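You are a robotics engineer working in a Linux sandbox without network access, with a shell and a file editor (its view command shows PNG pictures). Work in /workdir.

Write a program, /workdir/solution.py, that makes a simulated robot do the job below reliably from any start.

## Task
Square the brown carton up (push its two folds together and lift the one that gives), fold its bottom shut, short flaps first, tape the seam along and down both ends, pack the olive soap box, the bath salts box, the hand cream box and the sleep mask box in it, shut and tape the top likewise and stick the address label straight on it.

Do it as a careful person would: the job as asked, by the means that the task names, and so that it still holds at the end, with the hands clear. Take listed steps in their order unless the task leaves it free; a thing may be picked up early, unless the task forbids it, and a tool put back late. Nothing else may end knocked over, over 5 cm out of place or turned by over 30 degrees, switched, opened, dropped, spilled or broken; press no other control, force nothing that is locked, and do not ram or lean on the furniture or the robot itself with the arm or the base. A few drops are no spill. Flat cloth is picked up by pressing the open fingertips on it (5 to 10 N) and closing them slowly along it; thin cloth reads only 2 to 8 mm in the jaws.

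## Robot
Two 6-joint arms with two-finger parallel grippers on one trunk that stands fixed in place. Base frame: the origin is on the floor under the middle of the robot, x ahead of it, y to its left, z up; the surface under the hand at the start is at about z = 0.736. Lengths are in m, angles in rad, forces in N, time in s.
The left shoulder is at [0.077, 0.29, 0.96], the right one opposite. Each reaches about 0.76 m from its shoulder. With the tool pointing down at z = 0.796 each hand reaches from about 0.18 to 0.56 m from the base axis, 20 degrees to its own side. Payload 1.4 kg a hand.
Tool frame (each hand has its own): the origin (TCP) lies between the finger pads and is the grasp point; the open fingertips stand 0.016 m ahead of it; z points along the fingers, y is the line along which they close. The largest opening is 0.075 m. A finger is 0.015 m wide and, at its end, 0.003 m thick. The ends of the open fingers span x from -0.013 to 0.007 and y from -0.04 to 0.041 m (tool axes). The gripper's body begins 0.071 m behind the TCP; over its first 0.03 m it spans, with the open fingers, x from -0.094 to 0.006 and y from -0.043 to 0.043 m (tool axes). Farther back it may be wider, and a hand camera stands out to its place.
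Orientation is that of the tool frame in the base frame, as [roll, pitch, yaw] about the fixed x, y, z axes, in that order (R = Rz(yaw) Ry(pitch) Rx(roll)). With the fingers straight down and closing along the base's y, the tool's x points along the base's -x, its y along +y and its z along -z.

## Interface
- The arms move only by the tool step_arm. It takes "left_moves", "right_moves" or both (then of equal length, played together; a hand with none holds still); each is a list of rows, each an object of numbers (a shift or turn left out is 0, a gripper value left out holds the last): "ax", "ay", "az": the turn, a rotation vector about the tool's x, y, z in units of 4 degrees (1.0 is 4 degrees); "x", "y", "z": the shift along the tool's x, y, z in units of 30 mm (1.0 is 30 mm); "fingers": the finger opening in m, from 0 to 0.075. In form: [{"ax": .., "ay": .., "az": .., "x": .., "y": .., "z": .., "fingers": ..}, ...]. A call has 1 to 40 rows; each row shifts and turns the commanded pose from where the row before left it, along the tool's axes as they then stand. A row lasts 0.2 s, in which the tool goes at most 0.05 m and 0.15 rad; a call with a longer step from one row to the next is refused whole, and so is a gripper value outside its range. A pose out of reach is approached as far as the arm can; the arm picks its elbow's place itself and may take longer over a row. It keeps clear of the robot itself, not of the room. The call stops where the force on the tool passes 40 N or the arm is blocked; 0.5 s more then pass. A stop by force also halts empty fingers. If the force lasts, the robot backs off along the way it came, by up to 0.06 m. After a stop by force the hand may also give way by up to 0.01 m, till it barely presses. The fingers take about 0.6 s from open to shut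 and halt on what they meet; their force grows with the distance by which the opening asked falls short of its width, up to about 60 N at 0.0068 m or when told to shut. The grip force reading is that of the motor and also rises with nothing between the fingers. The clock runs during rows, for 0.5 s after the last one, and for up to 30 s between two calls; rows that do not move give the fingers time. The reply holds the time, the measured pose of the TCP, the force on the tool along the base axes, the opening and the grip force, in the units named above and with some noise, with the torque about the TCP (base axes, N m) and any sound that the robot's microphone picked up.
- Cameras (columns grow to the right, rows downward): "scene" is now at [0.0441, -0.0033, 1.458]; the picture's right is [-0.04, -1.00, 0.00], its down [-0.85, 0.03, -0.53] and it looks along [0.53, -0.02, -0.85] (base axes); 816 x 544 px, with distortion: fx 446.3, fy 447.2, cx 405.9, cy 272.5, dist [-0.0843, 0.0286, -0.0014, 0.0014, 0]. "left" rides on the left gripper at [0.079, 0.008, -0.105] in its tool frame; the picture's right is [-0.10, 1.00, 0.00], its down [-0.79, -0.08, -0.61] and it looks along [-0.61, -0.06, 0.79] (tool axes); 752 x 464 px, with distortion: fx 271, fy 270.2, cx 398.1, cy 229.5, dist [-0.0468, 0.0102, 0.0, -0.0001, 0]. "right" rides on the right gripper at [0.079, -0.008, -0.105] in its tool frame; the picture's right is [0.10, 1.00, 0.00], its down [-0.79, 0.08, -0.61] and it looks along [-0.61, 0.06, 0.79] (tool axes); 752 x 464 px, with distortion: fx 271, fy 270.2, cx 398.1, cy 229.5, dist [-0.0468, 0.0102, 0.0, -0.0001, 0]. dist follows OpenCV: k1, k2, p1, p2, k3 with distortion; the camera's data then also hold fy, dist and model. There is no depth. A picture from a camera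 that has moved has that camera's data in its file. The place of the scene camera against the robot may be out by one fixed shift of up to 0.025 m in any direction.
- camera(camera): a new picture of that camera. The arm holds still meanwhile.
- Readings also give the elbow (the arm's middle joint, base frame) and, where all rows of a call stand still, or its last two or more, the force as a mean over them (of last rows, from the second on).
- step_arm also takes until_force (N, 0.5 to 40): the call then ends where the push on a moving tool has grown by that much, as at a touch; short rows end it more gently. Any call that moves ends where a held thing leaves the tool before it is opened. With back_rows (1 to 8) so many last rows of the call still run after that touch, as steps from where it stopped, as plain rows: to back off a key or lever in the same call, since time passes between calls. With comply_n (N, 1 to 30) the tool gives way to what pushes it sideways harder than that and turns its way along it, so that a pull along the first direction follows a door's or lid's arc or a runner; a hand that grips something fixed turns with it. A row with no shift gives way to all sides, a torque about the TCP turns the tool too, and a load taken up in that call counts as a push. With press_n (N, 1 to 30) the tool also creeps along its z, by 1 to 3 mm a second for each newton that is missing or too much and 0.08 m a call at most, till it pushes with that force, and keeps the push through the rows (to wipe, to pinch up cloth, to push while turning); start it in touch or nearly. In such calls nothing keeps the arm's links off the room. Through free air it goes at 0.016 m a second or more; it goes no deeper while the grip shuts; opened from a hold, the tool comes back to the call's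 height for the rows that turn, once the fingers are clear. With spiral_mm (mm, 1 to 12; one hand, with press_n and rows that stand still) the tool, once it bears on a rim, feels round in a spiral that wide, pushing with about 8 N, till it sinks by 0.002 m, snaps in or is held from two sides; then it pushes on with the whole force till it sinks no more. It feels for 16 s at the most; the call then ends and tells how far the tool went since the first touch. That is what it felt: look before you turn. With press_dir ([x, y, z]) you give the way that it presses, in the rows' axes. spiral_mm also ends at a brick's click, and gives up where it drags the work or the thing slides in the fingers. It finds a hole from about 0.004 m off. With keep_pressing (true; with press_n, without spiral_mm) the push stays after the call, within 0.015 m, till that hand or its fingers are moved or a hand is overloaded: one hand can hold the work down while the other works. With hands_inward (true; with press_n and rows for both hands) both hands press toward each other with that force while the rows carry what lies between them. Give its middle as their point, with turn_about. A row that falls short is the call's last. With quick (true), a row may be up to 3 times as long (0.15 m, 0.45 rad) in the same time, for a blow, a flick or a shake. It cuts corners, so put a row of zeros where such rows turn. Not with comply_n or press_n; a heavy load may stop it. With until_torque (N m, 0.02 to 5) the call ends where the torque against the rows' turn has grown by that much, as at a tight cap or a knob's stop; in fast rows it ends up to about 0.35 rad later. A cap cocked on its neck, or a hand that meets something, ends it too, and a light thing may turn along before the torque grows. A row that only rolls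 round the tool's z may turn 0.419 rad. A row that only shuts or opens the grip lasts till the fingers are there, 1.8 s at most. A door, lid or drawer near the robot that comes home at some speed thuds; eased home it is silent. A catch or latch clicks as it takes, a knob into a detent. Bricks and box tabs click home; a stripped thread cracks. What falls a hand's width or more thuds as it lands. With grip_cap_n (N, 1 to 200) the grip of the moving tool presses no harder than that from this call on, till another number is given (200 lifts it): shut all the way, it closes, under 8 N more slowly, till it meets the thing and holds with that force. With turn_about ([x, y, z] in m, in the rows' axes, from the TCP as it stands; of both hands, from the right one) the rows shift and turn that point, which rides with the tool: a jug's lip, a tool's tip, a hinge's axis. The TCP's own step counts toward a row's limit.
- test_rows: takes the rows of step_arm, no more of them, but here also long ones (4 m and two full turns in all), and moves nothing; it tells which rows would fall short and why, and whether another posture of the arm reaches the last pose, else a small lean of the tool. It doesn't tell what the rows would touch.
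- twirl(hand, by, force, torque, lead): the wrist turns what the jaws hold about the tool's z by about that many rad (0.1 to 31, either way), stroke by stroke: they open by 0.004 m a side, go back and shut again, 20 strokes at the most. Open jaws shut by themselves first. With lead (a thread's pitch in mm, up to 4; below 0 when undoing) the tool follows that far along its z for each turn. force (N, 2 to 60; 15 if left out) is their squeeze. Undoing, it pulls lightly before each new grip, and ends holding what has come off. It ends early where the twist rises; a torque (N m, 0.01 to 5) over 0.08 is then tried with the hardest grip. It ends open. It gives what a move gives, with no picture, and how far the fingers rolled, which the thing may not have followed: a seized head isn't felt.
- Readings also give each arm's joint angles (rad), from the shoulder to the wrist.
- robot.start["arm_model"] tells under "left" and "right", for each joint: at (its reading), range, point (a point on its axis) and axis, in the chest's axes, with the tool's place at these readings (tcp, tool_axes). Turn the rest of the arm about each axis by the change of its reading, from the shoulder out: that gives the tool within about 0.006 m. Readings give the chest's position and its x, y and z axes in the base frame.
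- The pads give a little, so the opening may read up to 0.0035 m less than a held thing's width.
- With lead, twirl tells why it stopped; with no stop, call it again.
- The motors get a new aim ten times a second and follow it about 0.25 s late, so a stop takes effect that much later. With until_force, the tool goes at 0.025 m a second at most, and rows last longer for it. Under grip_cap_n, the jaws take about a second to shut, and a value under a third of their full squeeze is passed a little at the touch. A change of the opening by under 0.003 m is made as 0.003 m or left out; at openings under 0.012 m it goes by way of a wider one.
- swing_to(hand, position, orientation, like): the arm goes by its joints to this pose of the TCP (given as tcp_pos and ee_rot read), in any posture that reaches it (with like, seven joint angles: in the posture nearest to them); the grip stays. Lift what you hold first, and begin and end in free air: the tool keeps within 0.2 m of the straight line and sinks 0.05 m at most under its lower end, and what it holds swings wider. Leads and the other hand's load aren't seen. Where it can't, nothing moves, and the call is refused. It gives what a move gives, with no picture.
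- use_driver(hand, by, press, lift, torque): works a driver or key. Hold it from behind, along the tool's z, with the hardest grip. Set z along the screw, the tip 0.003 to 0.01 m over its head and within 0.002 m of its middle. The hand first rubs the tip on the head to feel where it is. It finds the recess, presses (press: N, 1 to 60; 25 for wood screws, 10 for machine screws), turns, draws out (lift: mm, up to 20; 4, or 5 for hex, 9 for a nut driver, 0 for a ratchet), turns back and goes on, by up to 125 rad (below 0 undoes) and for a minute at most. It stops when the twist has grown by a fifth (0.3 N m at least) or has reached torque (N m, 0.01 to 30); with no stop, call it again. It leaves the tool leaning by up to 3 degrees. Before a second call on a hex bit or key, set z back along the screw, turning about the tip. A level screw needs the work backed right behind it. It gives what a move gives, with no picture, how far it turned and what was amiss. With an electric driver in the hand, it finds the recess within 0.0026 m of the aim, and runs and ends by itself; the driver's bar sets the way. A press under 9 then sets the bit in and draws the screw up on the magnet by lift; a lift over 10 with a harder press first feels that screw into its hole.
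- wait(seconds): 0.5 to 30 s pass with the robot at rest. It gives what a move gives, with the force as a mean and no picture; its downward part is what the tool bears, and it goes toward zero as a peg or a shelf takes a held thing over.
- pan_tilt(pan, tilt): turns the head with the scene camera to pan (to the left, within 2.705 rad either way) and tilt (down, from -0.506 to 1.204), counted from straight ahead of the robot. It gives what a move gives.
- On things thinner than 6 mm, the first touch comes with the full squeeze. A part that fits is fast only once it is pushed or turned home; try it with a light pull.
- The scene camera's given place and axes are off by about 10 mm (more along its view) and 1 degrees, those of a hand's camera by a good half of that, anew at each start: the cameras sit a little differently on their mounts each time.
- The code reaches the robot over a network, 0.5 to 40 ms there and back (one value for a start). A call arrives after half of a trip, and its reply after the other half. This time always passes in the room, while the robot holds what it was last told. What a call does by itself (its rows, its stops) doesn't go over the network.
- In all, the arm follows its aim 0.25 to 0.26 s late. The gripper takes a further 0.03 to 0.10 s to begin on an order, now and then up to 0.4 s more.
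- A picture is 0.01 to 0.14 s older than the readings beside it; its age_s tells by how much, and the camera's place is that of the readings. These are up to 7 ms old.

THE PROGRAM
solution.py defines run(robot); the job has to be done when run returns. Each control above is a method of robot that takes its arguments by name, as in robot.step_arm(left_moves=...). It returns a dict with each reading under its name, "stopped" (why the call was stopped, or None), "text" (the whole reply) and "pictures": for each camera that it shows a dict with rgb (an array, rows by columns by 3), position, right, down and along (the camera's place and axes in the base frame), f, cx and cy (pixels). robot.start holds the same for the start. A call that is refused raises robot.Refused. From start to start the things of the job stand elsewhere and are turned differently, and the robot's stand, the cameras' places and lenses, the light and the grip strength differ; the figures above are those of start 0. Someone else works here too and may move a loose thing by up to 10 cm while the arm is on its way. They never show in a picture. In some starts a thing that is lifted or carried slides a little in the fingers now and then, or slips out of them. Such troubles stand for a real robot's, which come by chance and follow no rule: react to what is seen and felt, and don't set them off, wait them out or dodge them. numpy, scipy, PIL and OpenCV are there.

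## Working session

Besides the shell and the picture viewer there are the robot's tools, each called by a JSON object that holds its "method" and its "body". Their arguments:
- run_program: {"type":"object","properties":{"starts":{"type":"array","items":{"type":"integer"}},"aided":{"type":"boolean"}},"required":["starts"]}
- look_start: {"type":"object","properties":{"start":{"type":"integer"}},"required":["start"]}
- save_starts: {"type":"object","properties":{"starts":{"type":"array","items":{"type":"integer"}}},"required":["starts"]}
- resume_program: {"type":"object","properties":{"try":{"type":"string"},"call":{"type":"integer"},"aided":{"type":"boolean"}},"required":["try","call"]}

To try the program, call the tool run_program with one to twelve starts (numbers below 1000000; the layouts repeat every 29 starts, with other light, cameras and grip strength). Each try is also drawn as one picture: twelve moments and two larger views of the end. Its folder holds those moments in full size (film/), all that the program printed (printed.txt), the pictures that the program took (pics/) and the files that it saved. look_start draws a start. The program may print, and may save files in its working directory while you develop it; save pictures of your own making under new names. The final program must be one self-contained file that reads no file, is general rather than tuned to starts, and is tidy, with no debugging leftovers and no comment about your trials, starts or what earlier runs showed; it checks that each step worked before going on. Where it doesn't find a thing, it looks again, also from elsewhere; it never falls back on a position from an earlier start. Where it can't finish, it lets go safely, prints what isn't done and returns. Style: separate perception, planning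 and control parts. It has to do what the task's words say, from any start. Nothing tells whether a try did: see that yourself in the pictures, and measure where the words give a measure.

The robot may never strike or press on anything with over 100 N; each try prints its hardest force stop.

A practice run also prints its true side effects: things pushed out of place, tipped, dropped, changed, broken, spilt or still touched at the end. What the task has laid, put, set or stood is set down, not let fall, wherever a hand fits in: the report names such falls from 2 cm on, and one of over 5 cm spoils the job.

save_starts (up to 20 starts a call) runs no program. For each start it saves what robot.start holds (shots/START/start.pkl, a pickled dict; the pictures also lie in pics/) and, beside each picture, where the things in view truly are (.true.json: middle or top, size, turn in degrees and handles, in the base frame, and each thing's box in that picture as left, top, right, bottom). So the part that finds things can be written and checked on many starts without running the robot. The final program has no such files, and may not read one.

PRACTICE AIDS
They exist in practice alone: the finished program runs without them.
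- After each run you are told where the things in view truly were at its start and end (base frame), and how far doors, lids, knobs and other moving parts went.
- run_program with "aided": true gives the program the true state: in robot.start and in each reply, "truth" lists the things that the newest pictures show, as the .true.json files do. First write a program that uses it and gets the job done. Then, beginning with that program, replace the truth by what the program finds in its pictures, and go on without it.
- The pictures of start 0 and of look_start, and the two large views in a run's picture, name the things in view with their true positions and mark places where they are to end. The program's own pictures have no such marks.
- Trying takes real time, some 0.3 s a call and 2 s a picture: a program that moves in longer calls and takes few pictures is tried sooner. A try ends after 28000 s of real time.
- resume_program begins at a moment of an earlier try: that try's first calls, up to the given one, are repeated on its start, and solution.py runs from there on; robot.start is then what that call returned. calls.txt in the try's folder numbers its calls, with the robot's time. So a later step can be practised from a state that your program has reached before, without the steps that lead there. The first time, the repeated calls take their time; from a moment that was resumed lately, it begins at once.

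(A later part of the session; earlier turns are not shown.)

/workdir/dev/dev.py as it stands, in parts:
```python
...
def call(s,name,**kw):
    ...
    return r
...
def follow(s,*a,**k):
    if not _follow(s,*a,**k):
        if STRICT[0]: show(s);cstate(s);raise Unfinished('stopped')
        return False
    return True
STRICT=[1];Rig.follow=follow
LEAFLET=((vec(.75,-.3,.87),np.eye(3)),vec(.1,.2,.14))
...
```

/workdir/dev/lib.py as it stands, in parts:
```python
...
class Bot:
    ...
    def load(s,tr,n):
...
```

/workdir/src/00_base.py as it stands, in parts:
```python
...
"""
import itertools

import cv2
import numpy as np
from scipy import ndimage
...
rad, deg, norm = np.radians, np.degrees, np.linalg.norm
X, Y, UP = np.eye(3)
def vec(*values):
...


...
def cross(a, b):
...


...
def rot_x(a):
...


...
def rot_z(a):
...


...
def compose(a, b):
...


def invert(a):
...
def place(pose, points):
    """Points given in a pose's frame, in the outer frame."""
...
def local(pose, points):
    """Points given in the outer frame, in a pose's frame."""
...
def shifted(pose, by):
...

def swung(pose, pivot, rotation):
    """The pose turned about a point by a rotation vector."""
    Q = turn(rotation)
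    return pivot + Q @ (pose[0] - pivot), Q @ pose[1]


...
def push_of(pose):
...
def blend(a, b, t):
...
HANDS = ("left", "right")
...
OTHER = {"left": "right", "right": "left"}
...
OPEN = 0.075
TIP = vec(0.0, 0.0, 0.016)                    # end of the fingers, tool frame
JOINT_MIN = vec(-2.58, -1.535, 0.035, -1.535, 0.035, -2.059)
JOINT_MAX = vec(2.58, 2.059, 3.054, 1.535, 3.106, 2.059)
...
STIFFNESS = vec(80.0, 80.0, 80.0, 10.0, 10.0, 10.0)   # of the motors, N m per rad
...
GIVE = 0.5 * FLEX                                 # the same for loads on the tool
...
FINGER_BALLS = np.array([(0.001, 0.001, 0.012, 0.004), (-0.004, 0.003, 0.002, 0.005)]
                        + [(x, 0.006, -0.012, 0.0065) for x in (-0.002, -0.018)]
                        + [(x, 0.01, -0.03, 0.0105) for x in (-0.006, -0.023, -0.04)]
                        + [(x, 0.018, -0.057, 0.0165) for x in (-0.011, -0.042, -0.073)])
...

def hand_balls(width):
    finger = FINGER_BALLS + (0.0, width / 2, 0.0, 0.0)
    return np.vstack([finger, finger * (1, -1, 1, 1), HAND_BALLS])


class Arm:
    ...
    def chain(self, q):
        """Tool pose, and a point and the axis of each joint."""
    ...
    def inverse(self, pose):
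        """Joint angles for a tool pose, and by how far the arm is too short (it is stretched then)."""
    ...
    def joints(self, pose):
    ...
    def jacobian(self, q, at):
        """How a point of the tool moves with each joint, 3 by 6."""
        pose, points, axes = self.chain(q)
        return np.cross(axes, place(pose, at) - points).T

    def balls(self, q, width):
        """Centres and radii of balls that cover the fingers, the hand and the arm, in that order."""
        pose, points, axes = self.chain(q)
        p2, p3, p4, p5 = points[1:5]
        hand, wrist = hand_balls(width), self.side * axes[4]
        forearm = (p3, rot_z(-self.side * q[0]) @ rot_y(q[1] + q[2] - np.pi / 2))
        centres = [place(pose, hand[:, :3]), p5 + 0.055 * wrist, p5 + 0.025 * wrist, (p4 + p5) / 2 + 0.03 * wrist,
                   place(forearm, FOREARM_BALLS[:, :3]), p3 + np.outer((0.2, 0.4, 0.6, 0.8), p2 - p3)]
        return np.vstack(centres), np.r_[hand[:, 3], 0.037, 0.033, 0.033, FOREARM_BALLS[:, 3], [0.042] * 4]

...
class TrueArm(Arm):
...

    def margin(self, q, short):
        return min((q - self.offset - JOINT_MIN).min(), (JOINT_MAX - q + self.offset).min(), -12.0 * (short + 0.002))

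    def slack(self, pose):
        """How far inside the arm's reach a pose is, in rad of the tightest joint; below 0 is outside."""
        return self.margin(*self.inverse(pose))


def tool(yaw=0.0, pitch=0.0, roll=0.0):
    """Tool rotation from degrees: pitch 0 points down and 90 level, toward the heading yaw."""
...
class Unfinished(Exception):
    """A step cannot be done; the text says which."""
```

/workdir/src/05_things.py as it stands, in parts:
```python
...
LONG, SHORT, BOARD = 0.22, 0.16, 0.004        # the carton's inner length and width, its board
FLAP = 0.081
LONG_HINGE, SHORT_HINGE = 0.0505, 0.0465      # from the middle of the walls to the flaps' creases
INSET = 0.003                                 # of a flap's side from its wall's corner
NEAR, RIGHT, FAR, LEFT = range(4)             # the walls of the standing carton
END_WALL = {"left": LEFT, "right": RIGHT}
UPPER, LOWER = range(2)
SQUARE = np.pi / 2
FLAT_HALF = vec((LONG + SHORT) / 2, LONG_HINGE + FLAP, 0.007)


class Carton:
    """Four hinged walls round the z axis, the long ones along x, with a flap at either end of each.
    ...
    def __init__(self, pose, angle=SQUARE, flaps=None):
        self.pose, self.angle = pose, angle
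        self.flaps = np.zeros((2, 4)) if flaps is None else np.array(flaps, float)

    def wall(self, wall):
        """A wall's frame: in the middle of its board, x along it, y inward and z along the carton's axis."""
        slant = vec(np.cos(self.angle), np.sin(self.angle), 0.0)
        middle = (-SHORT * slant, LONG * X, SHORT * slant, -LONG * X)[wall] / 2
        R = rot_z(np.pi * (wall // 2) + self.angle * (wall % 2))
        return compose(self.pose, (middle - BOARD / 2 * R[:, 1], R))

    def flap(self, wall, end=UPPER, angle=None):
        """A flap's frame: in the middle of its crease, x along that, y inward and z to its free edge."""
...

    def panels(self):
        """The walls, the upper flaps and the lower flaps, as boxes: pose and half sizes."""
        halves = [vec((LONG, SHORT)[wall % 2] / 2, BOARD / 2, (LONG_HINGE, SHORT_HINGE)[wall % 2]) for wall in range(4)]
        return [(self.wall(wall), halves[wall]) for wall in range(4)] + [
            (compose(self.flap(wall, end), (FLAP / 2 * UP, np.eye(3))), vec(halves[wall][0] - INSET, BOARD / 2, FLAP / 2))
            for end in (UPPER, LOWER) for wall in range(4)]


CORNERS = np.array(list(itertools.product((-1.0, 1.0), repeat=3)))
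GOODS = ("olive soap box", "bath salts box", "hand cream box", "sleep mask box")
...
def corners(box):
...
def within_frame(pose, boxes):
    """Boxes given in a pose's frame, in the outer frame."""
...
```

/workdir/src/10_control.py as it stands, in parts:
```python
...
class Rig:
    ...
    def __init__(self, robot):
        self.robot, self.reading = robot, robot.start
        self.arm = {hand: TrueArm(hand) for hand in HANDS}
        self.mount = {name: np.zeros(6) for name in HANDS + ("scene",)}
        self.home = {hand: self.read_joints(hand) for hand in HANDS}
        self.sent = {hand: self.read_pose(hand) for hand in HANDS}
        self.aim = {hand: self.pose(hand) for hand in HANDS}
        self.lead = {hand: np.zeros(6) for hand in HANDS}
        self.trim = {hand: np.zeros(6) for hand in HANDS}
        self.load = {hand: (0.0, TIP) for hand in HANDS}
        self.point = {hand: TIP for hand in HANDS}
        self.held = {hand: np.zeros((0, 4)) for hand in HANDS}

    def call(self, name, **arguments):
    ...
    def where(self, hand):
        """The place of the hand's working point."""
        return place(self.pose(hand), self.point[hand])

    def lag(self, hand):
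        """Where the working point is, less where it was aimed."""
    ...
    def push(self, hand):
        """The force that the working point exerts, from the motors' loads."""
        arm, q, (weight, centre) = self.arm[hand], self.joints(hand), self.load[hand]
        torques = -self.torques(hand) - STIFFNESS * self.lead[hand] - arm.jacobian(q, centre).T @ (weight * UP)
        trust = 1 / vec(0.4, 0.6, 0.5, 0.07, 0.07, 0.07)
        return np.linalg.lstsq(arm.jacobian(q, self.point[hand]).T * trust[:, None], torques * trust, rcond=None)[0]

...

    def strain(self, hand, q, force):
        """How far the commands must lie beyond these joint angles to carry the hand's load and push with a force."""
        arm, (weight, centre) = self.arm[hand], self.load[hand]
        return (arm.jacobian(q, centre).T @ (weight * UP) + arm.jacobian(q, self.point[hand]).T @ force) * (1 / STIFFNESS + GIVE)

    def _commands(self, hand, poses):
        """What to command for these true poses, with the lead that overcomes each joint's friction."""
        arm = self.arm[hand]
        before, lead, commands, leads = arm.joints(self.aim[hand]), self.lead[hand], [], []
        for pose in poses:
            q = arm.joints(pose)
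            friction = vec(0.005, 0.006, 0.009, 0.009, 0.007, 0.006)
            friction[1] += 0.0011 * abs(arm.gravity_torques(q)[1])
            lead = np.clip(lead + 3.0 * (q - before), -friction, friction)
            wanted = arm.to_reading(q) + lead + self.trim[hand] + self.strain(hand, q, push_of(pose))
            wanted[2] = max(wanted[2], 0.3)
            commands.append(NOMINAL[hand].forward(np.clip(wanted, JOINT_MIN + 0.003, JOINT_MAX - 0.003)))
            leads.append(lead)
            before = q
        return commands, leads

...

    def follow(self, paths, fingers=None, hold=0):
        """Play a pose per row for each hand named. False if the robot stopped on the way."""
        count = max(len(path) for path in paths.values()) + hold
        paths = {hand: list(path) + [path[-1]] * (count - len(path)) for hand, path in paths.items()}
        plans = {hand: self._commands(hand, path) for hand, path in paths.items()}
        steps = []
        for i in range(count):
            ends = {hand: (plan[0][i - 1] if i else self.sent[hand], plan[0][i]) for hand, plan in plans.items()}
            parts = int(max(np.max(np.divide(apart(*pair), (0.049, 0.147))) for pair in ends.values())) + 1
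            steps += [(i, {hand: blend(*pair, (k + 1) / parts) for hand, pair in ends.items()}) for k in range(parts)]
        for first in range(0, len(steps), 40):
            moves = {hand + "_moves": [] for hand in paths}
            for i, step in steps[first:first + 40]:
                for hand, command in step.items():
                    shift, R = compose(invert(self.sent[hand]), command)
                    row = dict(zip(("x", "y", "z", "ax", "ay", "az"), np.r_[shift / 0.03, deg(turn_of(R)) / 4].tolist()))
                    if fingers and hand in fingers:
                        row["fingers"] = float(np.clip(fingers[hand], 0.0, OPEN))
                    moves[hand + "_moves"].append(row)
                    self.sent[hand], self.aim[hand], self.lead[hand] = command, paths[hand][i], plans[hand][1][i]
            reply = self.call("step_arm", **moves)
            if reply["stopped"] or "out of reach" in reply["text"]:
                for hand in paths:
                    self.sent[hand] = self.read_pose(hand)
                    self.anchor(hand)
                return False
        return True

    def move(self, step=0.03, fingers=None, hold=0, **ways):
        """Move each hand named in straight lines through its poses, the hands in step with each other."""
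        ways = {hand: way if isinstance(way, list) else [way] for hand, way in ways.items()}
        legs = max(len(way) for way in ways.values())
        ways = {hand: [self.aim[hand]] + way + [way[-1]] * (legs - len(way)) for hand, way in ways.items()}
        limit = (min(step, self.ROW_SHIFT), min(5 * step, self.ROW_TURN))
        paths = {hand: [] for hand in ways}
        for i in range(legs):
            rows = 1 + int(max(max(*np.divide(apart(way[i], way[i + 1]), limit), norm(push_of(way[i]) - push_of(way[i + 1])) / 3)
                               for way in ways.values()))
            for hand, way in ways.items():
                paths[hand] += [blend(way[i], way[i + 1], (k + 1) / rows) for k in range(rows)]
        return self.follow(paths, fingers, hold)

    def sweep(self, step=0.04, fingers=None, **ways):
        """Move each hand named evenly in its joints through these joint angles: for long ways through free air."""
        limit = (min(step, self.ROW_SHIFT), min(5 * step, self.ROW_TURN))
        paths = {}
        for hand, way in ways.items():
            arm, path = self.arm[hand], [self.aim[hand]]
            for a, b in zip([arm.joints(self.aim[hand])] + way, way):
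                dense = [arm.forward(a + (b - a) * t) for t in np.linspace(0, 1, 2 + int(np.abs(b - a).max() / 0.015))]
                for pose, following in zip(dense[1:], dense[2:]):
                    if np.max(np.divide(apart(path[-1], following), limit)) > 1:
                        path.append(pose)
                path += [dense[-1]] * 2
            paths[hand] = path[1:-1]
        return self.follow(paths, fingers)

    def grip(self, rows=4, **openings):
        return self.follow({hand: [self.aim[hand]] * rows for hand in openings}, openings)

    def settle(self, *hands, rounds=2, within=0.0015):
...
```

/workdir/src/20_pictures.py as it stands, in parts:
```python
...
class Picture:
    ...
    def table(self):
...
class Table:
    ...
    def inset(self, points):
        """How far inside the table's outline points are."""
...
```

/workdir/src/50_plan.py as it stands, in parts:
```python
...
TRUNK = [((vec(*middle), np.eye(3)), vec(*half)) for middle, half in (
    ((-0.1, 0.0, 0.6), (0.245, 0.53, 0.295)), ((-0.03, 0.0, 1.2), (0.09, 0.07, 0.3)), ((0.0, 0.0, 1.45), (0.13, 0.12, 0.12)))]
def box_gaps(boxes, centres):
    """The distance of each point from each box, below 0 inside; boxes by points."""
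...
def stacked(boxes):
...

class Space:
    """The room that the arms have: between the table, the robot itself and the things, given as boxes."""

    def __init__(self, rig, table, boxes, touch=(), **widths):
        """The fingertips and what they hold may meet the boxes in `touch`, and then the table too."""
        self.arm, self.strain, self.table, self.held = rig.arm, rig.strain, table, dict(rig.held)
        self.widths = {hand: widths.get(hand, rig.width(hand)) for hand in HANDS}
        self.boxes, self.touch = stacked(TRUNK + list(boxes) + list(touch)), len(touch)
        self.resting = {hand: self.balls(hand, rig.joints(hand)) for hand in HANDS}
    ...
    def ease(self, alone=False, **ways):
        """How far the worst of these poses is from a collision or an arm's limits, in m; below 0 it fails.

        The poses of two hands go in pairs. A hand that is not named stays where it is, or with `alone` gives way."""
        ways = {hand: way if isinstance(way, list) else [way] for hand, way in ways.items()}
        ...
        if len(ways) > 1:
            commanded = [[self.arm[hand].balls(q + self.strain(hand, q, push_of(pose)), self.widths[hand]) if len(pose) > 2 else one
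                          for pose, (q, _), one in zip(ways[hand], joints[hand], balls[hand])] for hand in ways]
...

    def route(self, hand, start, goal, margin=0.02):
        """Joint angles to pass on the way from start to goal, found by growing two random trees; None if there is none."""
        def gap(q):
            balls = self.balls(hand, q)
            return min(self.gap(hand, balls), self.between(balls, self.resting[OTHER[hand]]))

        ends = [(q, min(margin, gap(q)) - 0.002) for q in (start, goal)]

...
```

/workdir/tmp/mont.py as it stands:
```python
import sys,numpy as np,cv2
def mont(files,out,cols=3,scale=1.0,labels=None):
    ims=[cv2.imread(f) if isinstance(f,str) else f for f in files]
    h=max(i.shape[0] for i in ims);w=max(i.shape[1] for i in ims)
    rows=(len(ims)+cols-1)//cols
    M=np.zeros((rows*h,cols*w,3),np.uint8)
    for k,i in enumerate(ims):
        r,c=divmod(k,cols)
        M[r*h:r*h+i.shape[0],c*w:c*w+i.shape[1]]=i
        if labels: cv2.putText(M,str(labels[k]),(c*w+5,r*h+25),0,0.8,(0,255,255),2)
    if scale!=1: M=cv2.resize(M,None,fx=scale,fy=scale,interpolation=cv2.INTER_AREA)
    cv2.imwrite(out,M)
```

View /workdir/start0/pics/000_scene.png

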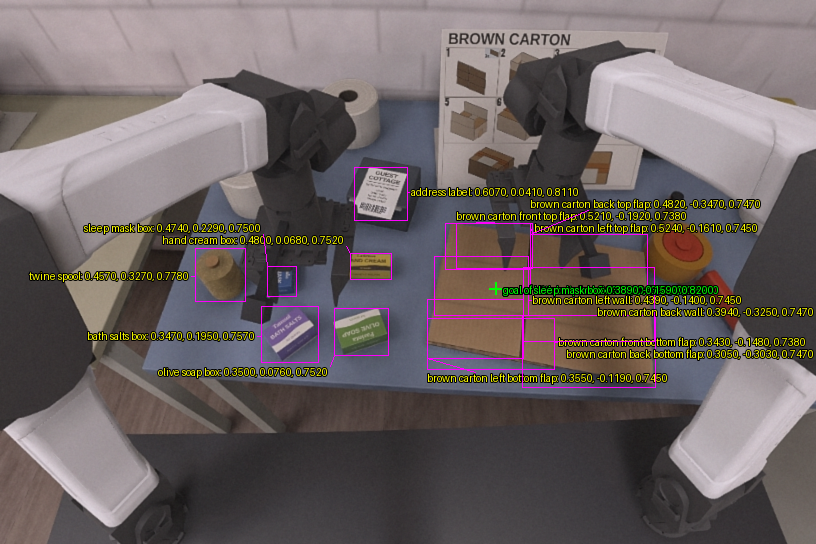

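```bash
cd /workdir && cat > dev/wmap.py <<'E'
from dev import *
def world(s): return pickle.load(open('/workdir/tmp/world%d.pkl'%s,'rb'))
def wmap(tb,K,z=2.6,marks=()):
    h=tb.heights;im=cv2.applyColorMap(np.uint8(np.clip(h*12,0,255)),cv2.COLORMAP_JET);im[h==0]=200;im[(h==0)&(tb.inset(tb.cells)>0)]=255
    im=cv2.resize(im,None,fx=z,fy=z,interpolation=cv2.INTER_NEAREST);px=lambda p:np.int32(((np.array(p)-tb.cells[0,0])[:,1::-1]*100+.5)*z)
    for x in (.3,.4,.5,.6):
        for y in np.arange(-.6,.41,.1): cv2.circle(im,tuple(px([[x,y,0]])[0]),1+(abs(y)<.01),(0,0,255),-1)
    for b in K: cv2.polylines(im,[cv2.convexHull(px(corners(b)))],True,(0,0,0))
    for b,col in marks: cv2.polylines(im,[cv2.convexHull(px(corners(b)))],True,col)
    return im[::-1,::-1][int(5*z):-int(7*z),int(20*z):-int(18*z)].copy()
if __name__=='__main__':
    ims=[]
    for s in range(29):
        rig,f,B,g,l,tb,_=world(s)
        ims.append(wmap(tb,list(B.values())+within_frame(g,GUN_BOXES)+within_frame(l,[FEEDER])+[(l,LABEL_HALF),(f,FLAT_HALF)],marks=[((compose(f,(vec(-.11,0,0),np.eye(3))),vec(.08,.05,0)),(0,160,0))]))
    mont(ims,'/workdir/tmp/m0.png',5,1,list(range(29)))
E
python3 dev/wmap.py
```

```text
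(no output)
```

View /workdir/tmp/m0.png

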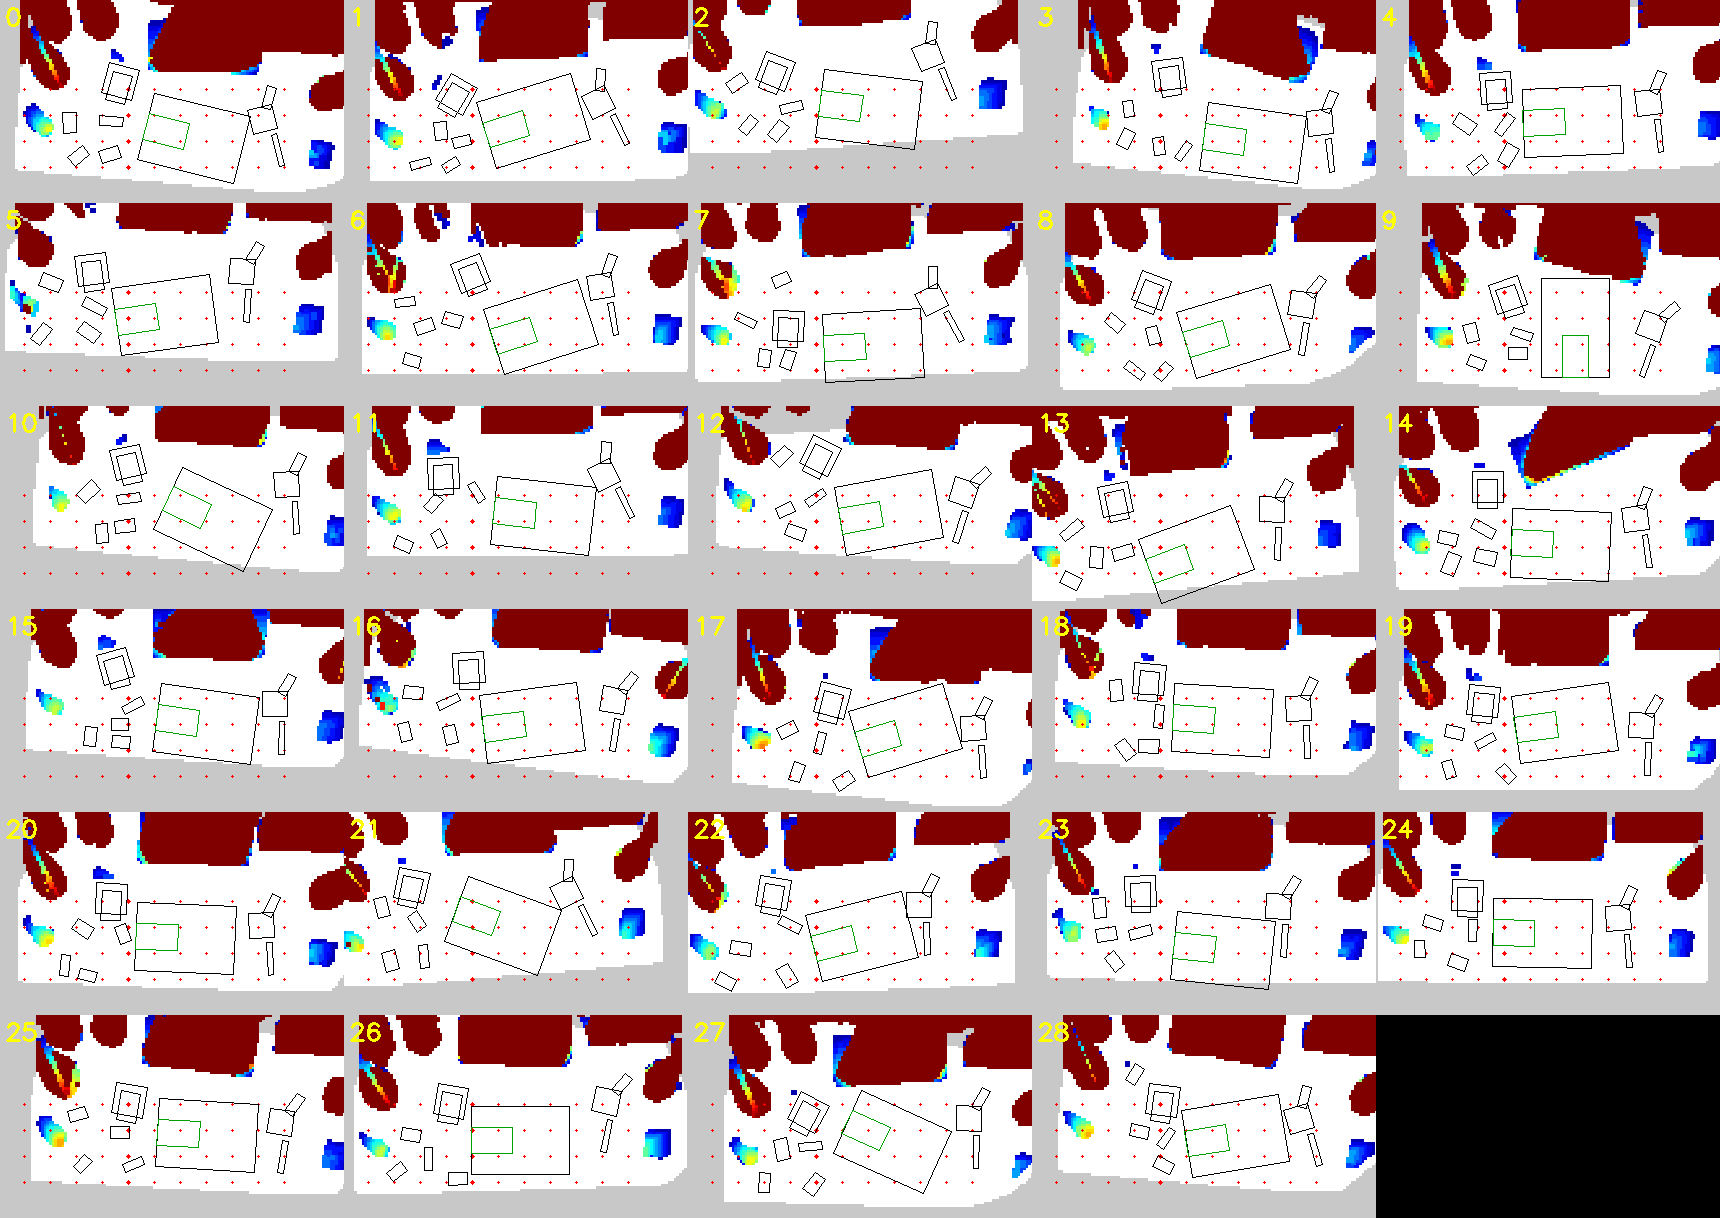

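```bash
cd /workdir && mkdir -p old && cp -r src old/src_v1 && cp dev/dev.py old/dev_v1.py && python3 - <<'E'
import re
def sub(f,a,b,n=1):
    s=open(f).read();assert s.count(a)>=1,(f,a);open(f,'w').write(s.replace(a,b) if n==0 else s.replace(a,b,n))
f='src/00_base.py'
sub(f,"import itertools\n","import itertools\nfrom collections import Counter, namedtuple\nfrom functools import partial\n")
sub(f,'''def swung(pose''','''def above(pose, height):
    return pose[0] + height * UP, pose[1]


def backed(pose, distance):
    """A tool pose drawn back along the fingers."""
    return pose[0] - distance * pose[1][:, 2], pose[1]


def swung(pose''')
sub(f,'''def hand_balls(width):''','''# What a hand holds, in its tool frame: balls that cover it, its weight and where that acts, and its working point.
Load = namedtuple("Load", "balls weight centre point", defaults=(np.zeros((0, 4)), 0.0, TIP, TIP))


def hand_balls(width):''')
sub(f,'''        pose, points, axes = self.chain(q)
        return np.cross(axes, place(pose, at) - points).T

    def balls(self, q, width):
        """Centres and radii of balls that cover the fingers, the hand and the arm, in that order."""''','''        pose, points, axes = self.chain(q)
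        return cross(axes.T, (place(pose, at) - points).T)

    def balls(self, q, width, load=Load()):
        """Centres and radii of balls that cover the load, the fingers, the hand and the arm, in that order."""''')
sub(f,"hand, wrist = hand_balls(width), self.side","hand, wrist = np.vstack([load.balls, hand_balls(width)]), self.side")
sub(f,'''    def margin(self, q, short):
        return min((q - self.offset - JOINT_MIN).min(), (JOINT_MAX - q + self.offset).min(), -12.0 * (short + 0.002))

    def slack(self, pose):
        """How far inside the arm's reach a pose is, in rad of the tightest joint; below 0 is outside."""
        return self.margin(*self.inverse(pose))
''','''    def strain(self, q, load, force):
        """How far the commands must lie beyond these joint angles to carry a load and push with a force."""
        torques = self.jacobian(q, load.point).T @ force
        if load.weight:
            torques += load.weight * self.jacobian(q, load.centre)[2]
        return torques * (1 / STIFFNESS + GIVE)

    def margins(self, q, short):
        """How far each joint is from its limits and the arm from being stretched, in rad; below 0 is beyond."""
        return np.append(np.minimum(q - self.offset - JOINT_MIN, JOINT_MAX - q + self.offset), -12.0 * (short + 0.002))

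    def slack(self, pose):
        return self.margins(*self.inverse(pose)).min()
''')
f='src/10_control.py'
sub(f,'''        self.load = {hand: (0.0, TIP) for hand in HANDS}
        self.point = {hand: TIP for hand in HANDS}
        self.held = {hand: np.zeros((0, 4)) for hand in HANDS}
''','''        self.load = {hand: Load() for hand in HANDS}
''')
sub(f,'''        arm, q, (weight, centre) = self.arm[hand], self.joints(hand), self.load[hand]
        torques = -self.torques(hand) - STIFFNESS * self.lead[hand] - arm.jacobian(q, centre).T @ (weight * UP)''','''        arm, q, load = self.arm[hand], self.joints(hand), self.load[hand]
        torques = -self.torques(hand) - STIFFNESS * self.lead[hand] - load.weight * arm.jacobian(q, load.centre)[2]''')
sub(f,"arm.jacobian(q, self.point[hand]).T * trust","arm.jacobian(q, load.point).T * trust")
s=open(f).read();a=s.index("    def strain(self");b=s.index("    def _commands");open(f,'w').write(s[:a]+s[b:])
sub(f,"self.point[hand]","self.load[hand].point",0)
sub(f,"self.strain(hand, q, push_of(pose))","arm.strain(q, self.load[hand], push_of(pose))")
sub(f,"def follow(self, paths, fingers=None, hold=0):","def follow(self, paths, fingers=None, hold=0, **options):")
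sub(f,'''"""Play a pose per row for each hand named. False if the robot stopped on the way."""''','''"""Play a pose per row for each hand named."""''')
sub(f,'self.call("step_arm", **moves)','self.call("step_arm", **moves, **options)')
sub(f,'''                return False
        return True
''','''                raise Unfinished("an arm was stopped: %s" % (reply["stopped"] or "out of reach"))
''')
sub(f,"        return self.follow(paths, fingers, hold)","        self.follow(paths, fingers, hold)")
sub(f,"        return self.follow(paths, fingers)","        self.follow(paths, fingers)")
sub(f,'''    def grip(self, rows=4, **openings):
        return self.follow({hand: [self.aim[hand]] * rows for hand in openings}, openings)
''','''    def grip(self, most=200, **openings):
        """Set the fingers' openings; they squeeze with no more than `most` N."""
        self.follow({hand: [self.aim[hand]] * (4 if most > 60 else 7) for hand in openings}, openings, grip_cap_n=most)

    def steer(self, hand):
        """In touch: trim the commands toward the aim, across the way that the hand pushes."""
        aim, push = self.aim[hand], push_of(self.aim[hand])
        wanted = shifted(aim, push * (self.lag(hand) @ push) / max(push @ push, 1e-9))
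        self.trim[hand] = np.clip(self.trim[hand] + 0.7 * (self.arm[hand].joints(wanted) - self.joints(hand)), -0.25, 0.25)
''')
f='src/50_plan.py'
s=open(f).read();a=s.index("class Space:");b=s.index("    def route(")
s=s[:a]+'''def filling(box, radius):
    """Balls (x, y, z, radius) that fill a box."""
    axes = [np.linspace(-half, half, 1 + int(np.ceil(half / radius / 0.8))) for half in np.maximum(box[1] - radius, 0)]
    centres = place(box[0], list(itertools.product(*axes)))
    return np.column_stack([centres, np.full(len(centres), radius)])


def between(a, b):
    """By how much two arms' balls are farther apart than the robot's guard demands."""
    return (cdist(a[0], b[0]) - b[1] - a[1][:, None]).min() - 0.018


class Space:
    """The room that the arms have: between the table, the robot itself and the things, given as boxes."""

    def __init__(self, rig, table, boxes, **widths):
        self.arm, self.load, self.table, self.boxes = rig.arm, rig.load, table, stacked(TRUNK + list(boxes))
        self.widths = {hand: max(widths.get(hand, 0.0), rig.width(hand)) for hand in HANDS}
        self.resting = {hand: self.balls(hand, rig.joints(hand)) for hand in HANDS}

    def balls(self, hand, q):
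        return self.arm[hand].balls(q, self.widths[hand], self.load[hand])

    def clearance(self, centres, radii):
        """The least distance of some balls to the things and the trunk."""
        return (np.minimum(self.table.clearance(centres), box_gaps(self.boxes, centres).min(0)) - radii).min()

    def elbow_room(self, hand, centres, radii):
        """How far a hand is from its own upper arm and shoulder."""
        shoulder = self.arm[hand].shoulder
        return (cdist(centres[:-14], np.vstack([centres[-5:], shoulder, shoulder - 0.05 * UP])).min(1) - radii[:-14]).min() - 0.058

    def gap(self, hand, q):
        """The least distance of an arm to anything."""
        centres, radii = balls = self.balls(hand, q)
        return min(self.clearance(*balls), self.elbow_room(hand, *balls), (centres[:, 2] - radii).min() - self.table.height,
                   between(balls, self.resting[OTHER[hand]]))

'''+s[b:]
s=s.replace('''        def gap(q):
            balls = self.balls(hand, q)
            return min(self.gap(hand, balls), self.between(balls, self.resting[OTHER[hand]]))

''','''        gap = partial(self.gap, hand)
''').replace('''                balls = self.balls(hand, q)
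                if min(self.gap(hand, balls), self.between(balls, self.resting[OTHER[hand]])) > margin:''','''                if self.gap(hand, q) > margin:''')
open(f,'w').write(s)
f='src/05_things.py'
s=open(f).read();a=s.index("    def panels(self)");b=s.index("CORNERS =")
s=s[:a]+'''    def panels(self, but=()):
        """The walls, the upper flaps and the lower flaps, as boxes: pose and half sizes. `but` leaves out upper flaps."""
        if not self._panels:
            halves = [vec((LONG, SHORT)[wall % 2] / 2, BOARD / 2, (LONG_HINGE, SHORT_HINGE)[wall % 2]) for wall in range(4)]
            self._panels = [(self.wall(wall), halves[wall]) for wall in range(4)] + [
                (backed(self.flap(wall, end), -FLAP / 2), vec(halves[wall][0] - INSET, BOARD / 2, FLAP / 2))
                for end in (UPPER, LOWER) for wall in range(4)]
        return [panel for index, panel in enumerate(self._panels) if index - 4 not in but]

    def bounds(self):
        """The box round it all."""
        points = local(self.pose, np.vstack([corners(panel) for panel in self.panels()]))
        return (place(self.pose, (points.max(0) + points.min(0)) / 2), self.pose[1]), np.ptp(points, axis=0) / 2

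    def at(self, pose):
        return Carton(pose, self.angle, self.flaps)

    def moved(self, source, target):
        """The carton moved so that a frame that is fixed to it comes from one pose to another."""
        return self.at(compose(target, compose(invert(source), self.pose)))

    def folded(self, walls, degrees):
        """The carton with some upper flaps at other angles."""
        flaps = self.flaps.copy()
        flaps[UPPER, list(walls)] = rad(degrees)
        return Carton(self.pose, self.angle, flaps)

    def inverted(self):
        """The same carton, described with its other end as the upper one."""
        return Carton((self.pose[0], self.pose[1] @ rot_x(np.pi)), np.pi - self.angle, self.flaps[::-1, [FAR, RIGHT, NEAR, LEFT]])


def lying(flat, angle):
    """The carton opened by an angle from flat, still on the same long wall."""
    return Carton(compose(flat, (vec(np.cos(angle) - 1, 0.0, np.sin(angle)) * SHORT / 2 + BOARD * UP, rot_x(SQUARE))), angle)


'''+s[b:]
s=s.replace("        self.pose, self.angle = pose, angle\n","        self.pose, self.angle, self._walls, self._panels = pose, angle, {}, None\n")
s=s.replace('''        slant = vec(np.cos(self.angle), np.sin(self.angle), 0.0)
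        middle = (-SHORT * slant, LONG * X, SHORT * slant, -LONG * X)[wall] / 2
        R = rot_z(np.pi * (wall // 2) + self.angle * (wall % 2))
        return compose(self.pose, (middle - BOARD / 2 * R[:, 1], R))
''','''        if wall not in self._walls:
            slant = vec(np.cos(self.angle), np.sin(self.angle), 0.0)
            middle = (-SHORT * slant, LONG * X, SHORT * slant, -LONG * X)[wall] / 2
            R = rot_z(np.pi * (wall // 2) + self.angle * (wall % 2))
            self._walls[wall] = compose(self.pose, (middle - BOARD / 2 * R[:, 1], R))
        return self._walls[wall]
''')
s=s.replace('''END_WALL = {"left": LEFT, "right": RIGHT}
''','''ENDS, SIDES = (LEFT, RIGHT), (NEAR, FAR)
END_WALL, SIDE_WALL = dict(zip(HANDS, ENDS)), dict(zip(HANDS, SIDES))
''').replace('''FLAT_HALF = vec((LONG + SHORT) / 2, LONG_HINGE + FLAP, 0.007)
''','''FLAT_HALF = vec((LONG + SHORT) / 2, LONG_HINGE + FLAP, 0.007)
END, TOP = LONG / 2 + BOARD, LONG_HINGE + BOARD / 2   # the outer faces of the shut carton, from its middle
''')
open(f,'w').write(s)
E
cat > src/55_rehearse.py <<'E'


# ======================================================================================
# Planning: rehearsing a manoeuvre to find its free choices
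# ======================================================================================
# A manoeuvre is a function of an actor, `do`. It is played many times on a Rehearsal, which only notes how much room
# the arms have, and then once on a Performance, which moves the robot.

WATCH = {"left": (vec(0.25, 0.24, 1.03), tool(-55, 10)), "right": (vec(0.24, -0.47, 1.03), tool(-20, 10, -65))}
ROOMY, TIGHT = 0.012, 0.004     # the room that is aimed at, and that which will do


class Actor:
    """What a manoeuvre tells about its circumstances, and the choices that were made for it."""

    def __init__(self, chosen):
        self.chosen, self.asked, self.work = chosen, Counter(), []

    def key(self, bounds):
        self.asked[bounds] += 1
        return bounds + (self.asked[bounds],)

    def choose(self, low, usual, high):
        """A number that the planner may pick."""
        return self.chosen.get(self.key((low, usual, high)), usual)

    def among(self, boxes):
        """Name the boxes of the work: the fingertips and loads may touch them, and the hands come close."""
        self.work = list(boxes)


class Rehearsal(Actor):
    """Plays a manoeuvre in the mind. `seen` holds what its first looks showed; what came before them is done with."""

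    def __init__(self, space, chosen, seen, memory):
        super().__init__(chosen)
        self.space, self.seen, self.memory = space, list(seen), memory
        self.free, self.eases, self.own_count = [], [], None
        self.poses, self.widths, self.loads = dict(WATCH), dict.fromkeys(HANDS, OPEN), dict.fromkeys(HANDS, Load())
        self.among([])

    def key(self, bounds):
        key = super().key(bounds)
        self.free += [key] * (not self.seen)
        return key

    def among(self, boxes):
        self.work = stacked(list(boxes) or TRUNK)
        self.work_key = hash(b"".join(part.tobytes() for part in self.work))

    def see(self, sense, expected, *details):
        return self.seen.pop(0) if self.seen else expected

    def ahead(self, manoeuvre, *arguments):
        """Also rehearse a manoeuvre that is to follow."""
        self.own_count, self.poses = self.own_count or len(self.eases), dict(WATCH)
        manoeuvre(self, *arguments)

    def room(self, hand, pose):
        """The room of an arm at a pose in several respects, and its balls there and at the commanded pose."""
        width, load, push = self.widths[hand], self.loads[hand], push_of(pose)
        key = hand, width, self.work_key, hash(b"".join(part.tobytes() for part in (*pose, load.balls)))
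        if key not in self.memory:
            arm, held = self.space.arm[hand], len(load.balls)
            q, short = arm.inverse(pose)
            centres, radii = balls = commanded = arm.balls(q, width, load)
            if push.any():
                q = q + arm.strain(q, load, push)
                commanded = arm.balls(q, width)
            allowed = np.full(len(radii), ROOMY - TIGHT)
            allowed[:held + 2 * len(FINGER_BALLS)] = [ROOMY] * held + 2 * [1.0 if z > -0.02 else ROOMY for z in FINGER_BALLS[:, 2]]
            gaps = (self.space.clearance(*balls), self.space.elbow_room(hand, *balls),
                    (centres[:, 2] - radii + allowed).min() - self.space.table.height, (box_gaps(self.work, centres) - radii + allowed).min())
            self.memory[key] = np.append(0.1 * arm.margins(q, short), gaps), balls, commanded
        return self.memory[key]

    def reach(self, poses, parts=1):
        """Note the least room on the way to some poses, tried at so many points."""
        eases = []
        for part in range(0 if self.seen else parts, 0, -1):
            now = {hand: pose if part == parts else blend(self.poses[hand], pose, part / parts) for hand, pose in poses.items()}
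            rooms = {hand: self.room(hand, pose) for hand, pose in {**self.poses, **now}.items()}
            apartness = min(between(rooms["left"][k], rooms["right"][k]) for k in (1, 2))
            eases.append(np.concatenate([rooms[hand][0] for hand in poses] + [[apartness]]))
        self.eases += [np.min(eases, 0)] if eases else []
        self.poses.update(poses)

    def clear(self, balls, on_table=()):
        """Note the room that some balls of the work have, and how well some of its points are on the table."""
        if not self.seen:
            self.eases.append(np.append(self.space.table.inset(np.reshape(on_table, (-1, 3))), self.space.clearance(balls[:, :3], balls[:, 3])))

    def travel(self, fingers=None, **poses):
        for hand, pose in poses.items():
            self.widths[hand] = self.widths[hand] if fingers is None else fingers
            self.reach({hand: pose})

    def rest(self, *hands):
        self.poses.update({hand: WATCH[hand] for hand in hands})

    def move(self, step, fingers=None, hold=0, steer=(), settle=(), **ways):
        self.widths.update(fingers or {})
        ways = {hand: way if isinstance(way, list) else [way] for hand, way in ways.items()}
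        for leg in range(max(map(len, ways.values()))):
            poses = {hand: way[min(leg, len(way) - 1)] for hand, way in ways.items()}
            self.reach(poses, 1 + int(max(norm(pose[0] - self.poses[hand][0]) for hand, pose in poses.items()) / 0.055))

    def grip(self, **openings):
        self.move(0.0, openings, **{hand: self.poses[hand] for hand in openings})

    def take(self, hand, thickness, load=Load(), most=200):
        self.widths[hand], self.loads[hand] = thickness, load

    def release(self, hand, opening):
        self.loads[hand] = Load()
        self.grip(**{hand: opening})


class Plan:
    """A manoeuvre with the choices that give it the most room."""

    def __init__(self, space, manoeuvre):
        self.space, self.manoeuvre, self.chosen, self.seen, self.memory = space, manoeuvre, {}, [], {}

    def rehearse(self, chosen=()):
        rehearsal = Rehearsal(self.space, {**self.chosen, **dict(chosen)}, self.seen, self.memory)
        self.manoeuvre(rehearsal)
        return rehearsal

    def ease(self, with_following=True):
        """The least room in what is left to do; below 0 it fails."""
        rehearsal = self.rehearse()
        return min((eases.min() for eases in rehearsal.eases[:None if with_following else rehearsal.own_count]), default=ROOMY)

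    def improve(self, attempt=0, rounds=25):
        """Improve the choices that are still open: from those so far or, after the first attempt, from random ones."""
        keys = self.rehearse().free
        if not keys:
            return
        low, usual, high = np.array(keys)[:, :3].T

        def shortfalls(z):
            x = low + (z - 1) * (high - low)
            eases = np.concatenate(self.rehearse(zip(keys, x)).eases)
            return np.append((np.maximum(ROOMY - eases, 0) + 4 * np.maximum(TIGHT - eases, 0)) / ROOMY, (x - usual) / (high - low))

        now = 1 + np.clip((vec(*(self.chosen.get(key, key[1]) for key in keys)) - low) / (high - low), 0.01, 0.99)
        start = np.clip(now + np.random.default_rng(attempt).normal(0, 0.25 * min(attempt, 1), len(keys)), 1.01, 1.99)
        fit = least_squares(shortfalls, start, bounds=(1, 2), diff_step=0.003, ftol=0.01, xtol=0.001, max_nfev=rounds)
        if 2 * fit.cost < np.sum(shortfalls(now) ** 2):
            self.chosen.update(zip(keys, low + (fit.x - 1) * (high - low)))
        self.memory.clear()


def best_plan(space, manoeuvres, attempts=3):
    """The plan for the first of some manoeuvres that has room enough, else for that with the most."""
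    plans = [Plan(space, manoeuvre) for manoeuvre in manoeuvres]
    for attempt, plan in itertools.product(range(attempts), plans):
        if plan.ease() < ROOMY:
            plan.improve(attempt)
        if plan.ease() > TIGHT / 2:
            return plan
    return max(plans, key=Plan.ease)
E
```

```text
(no output)
```

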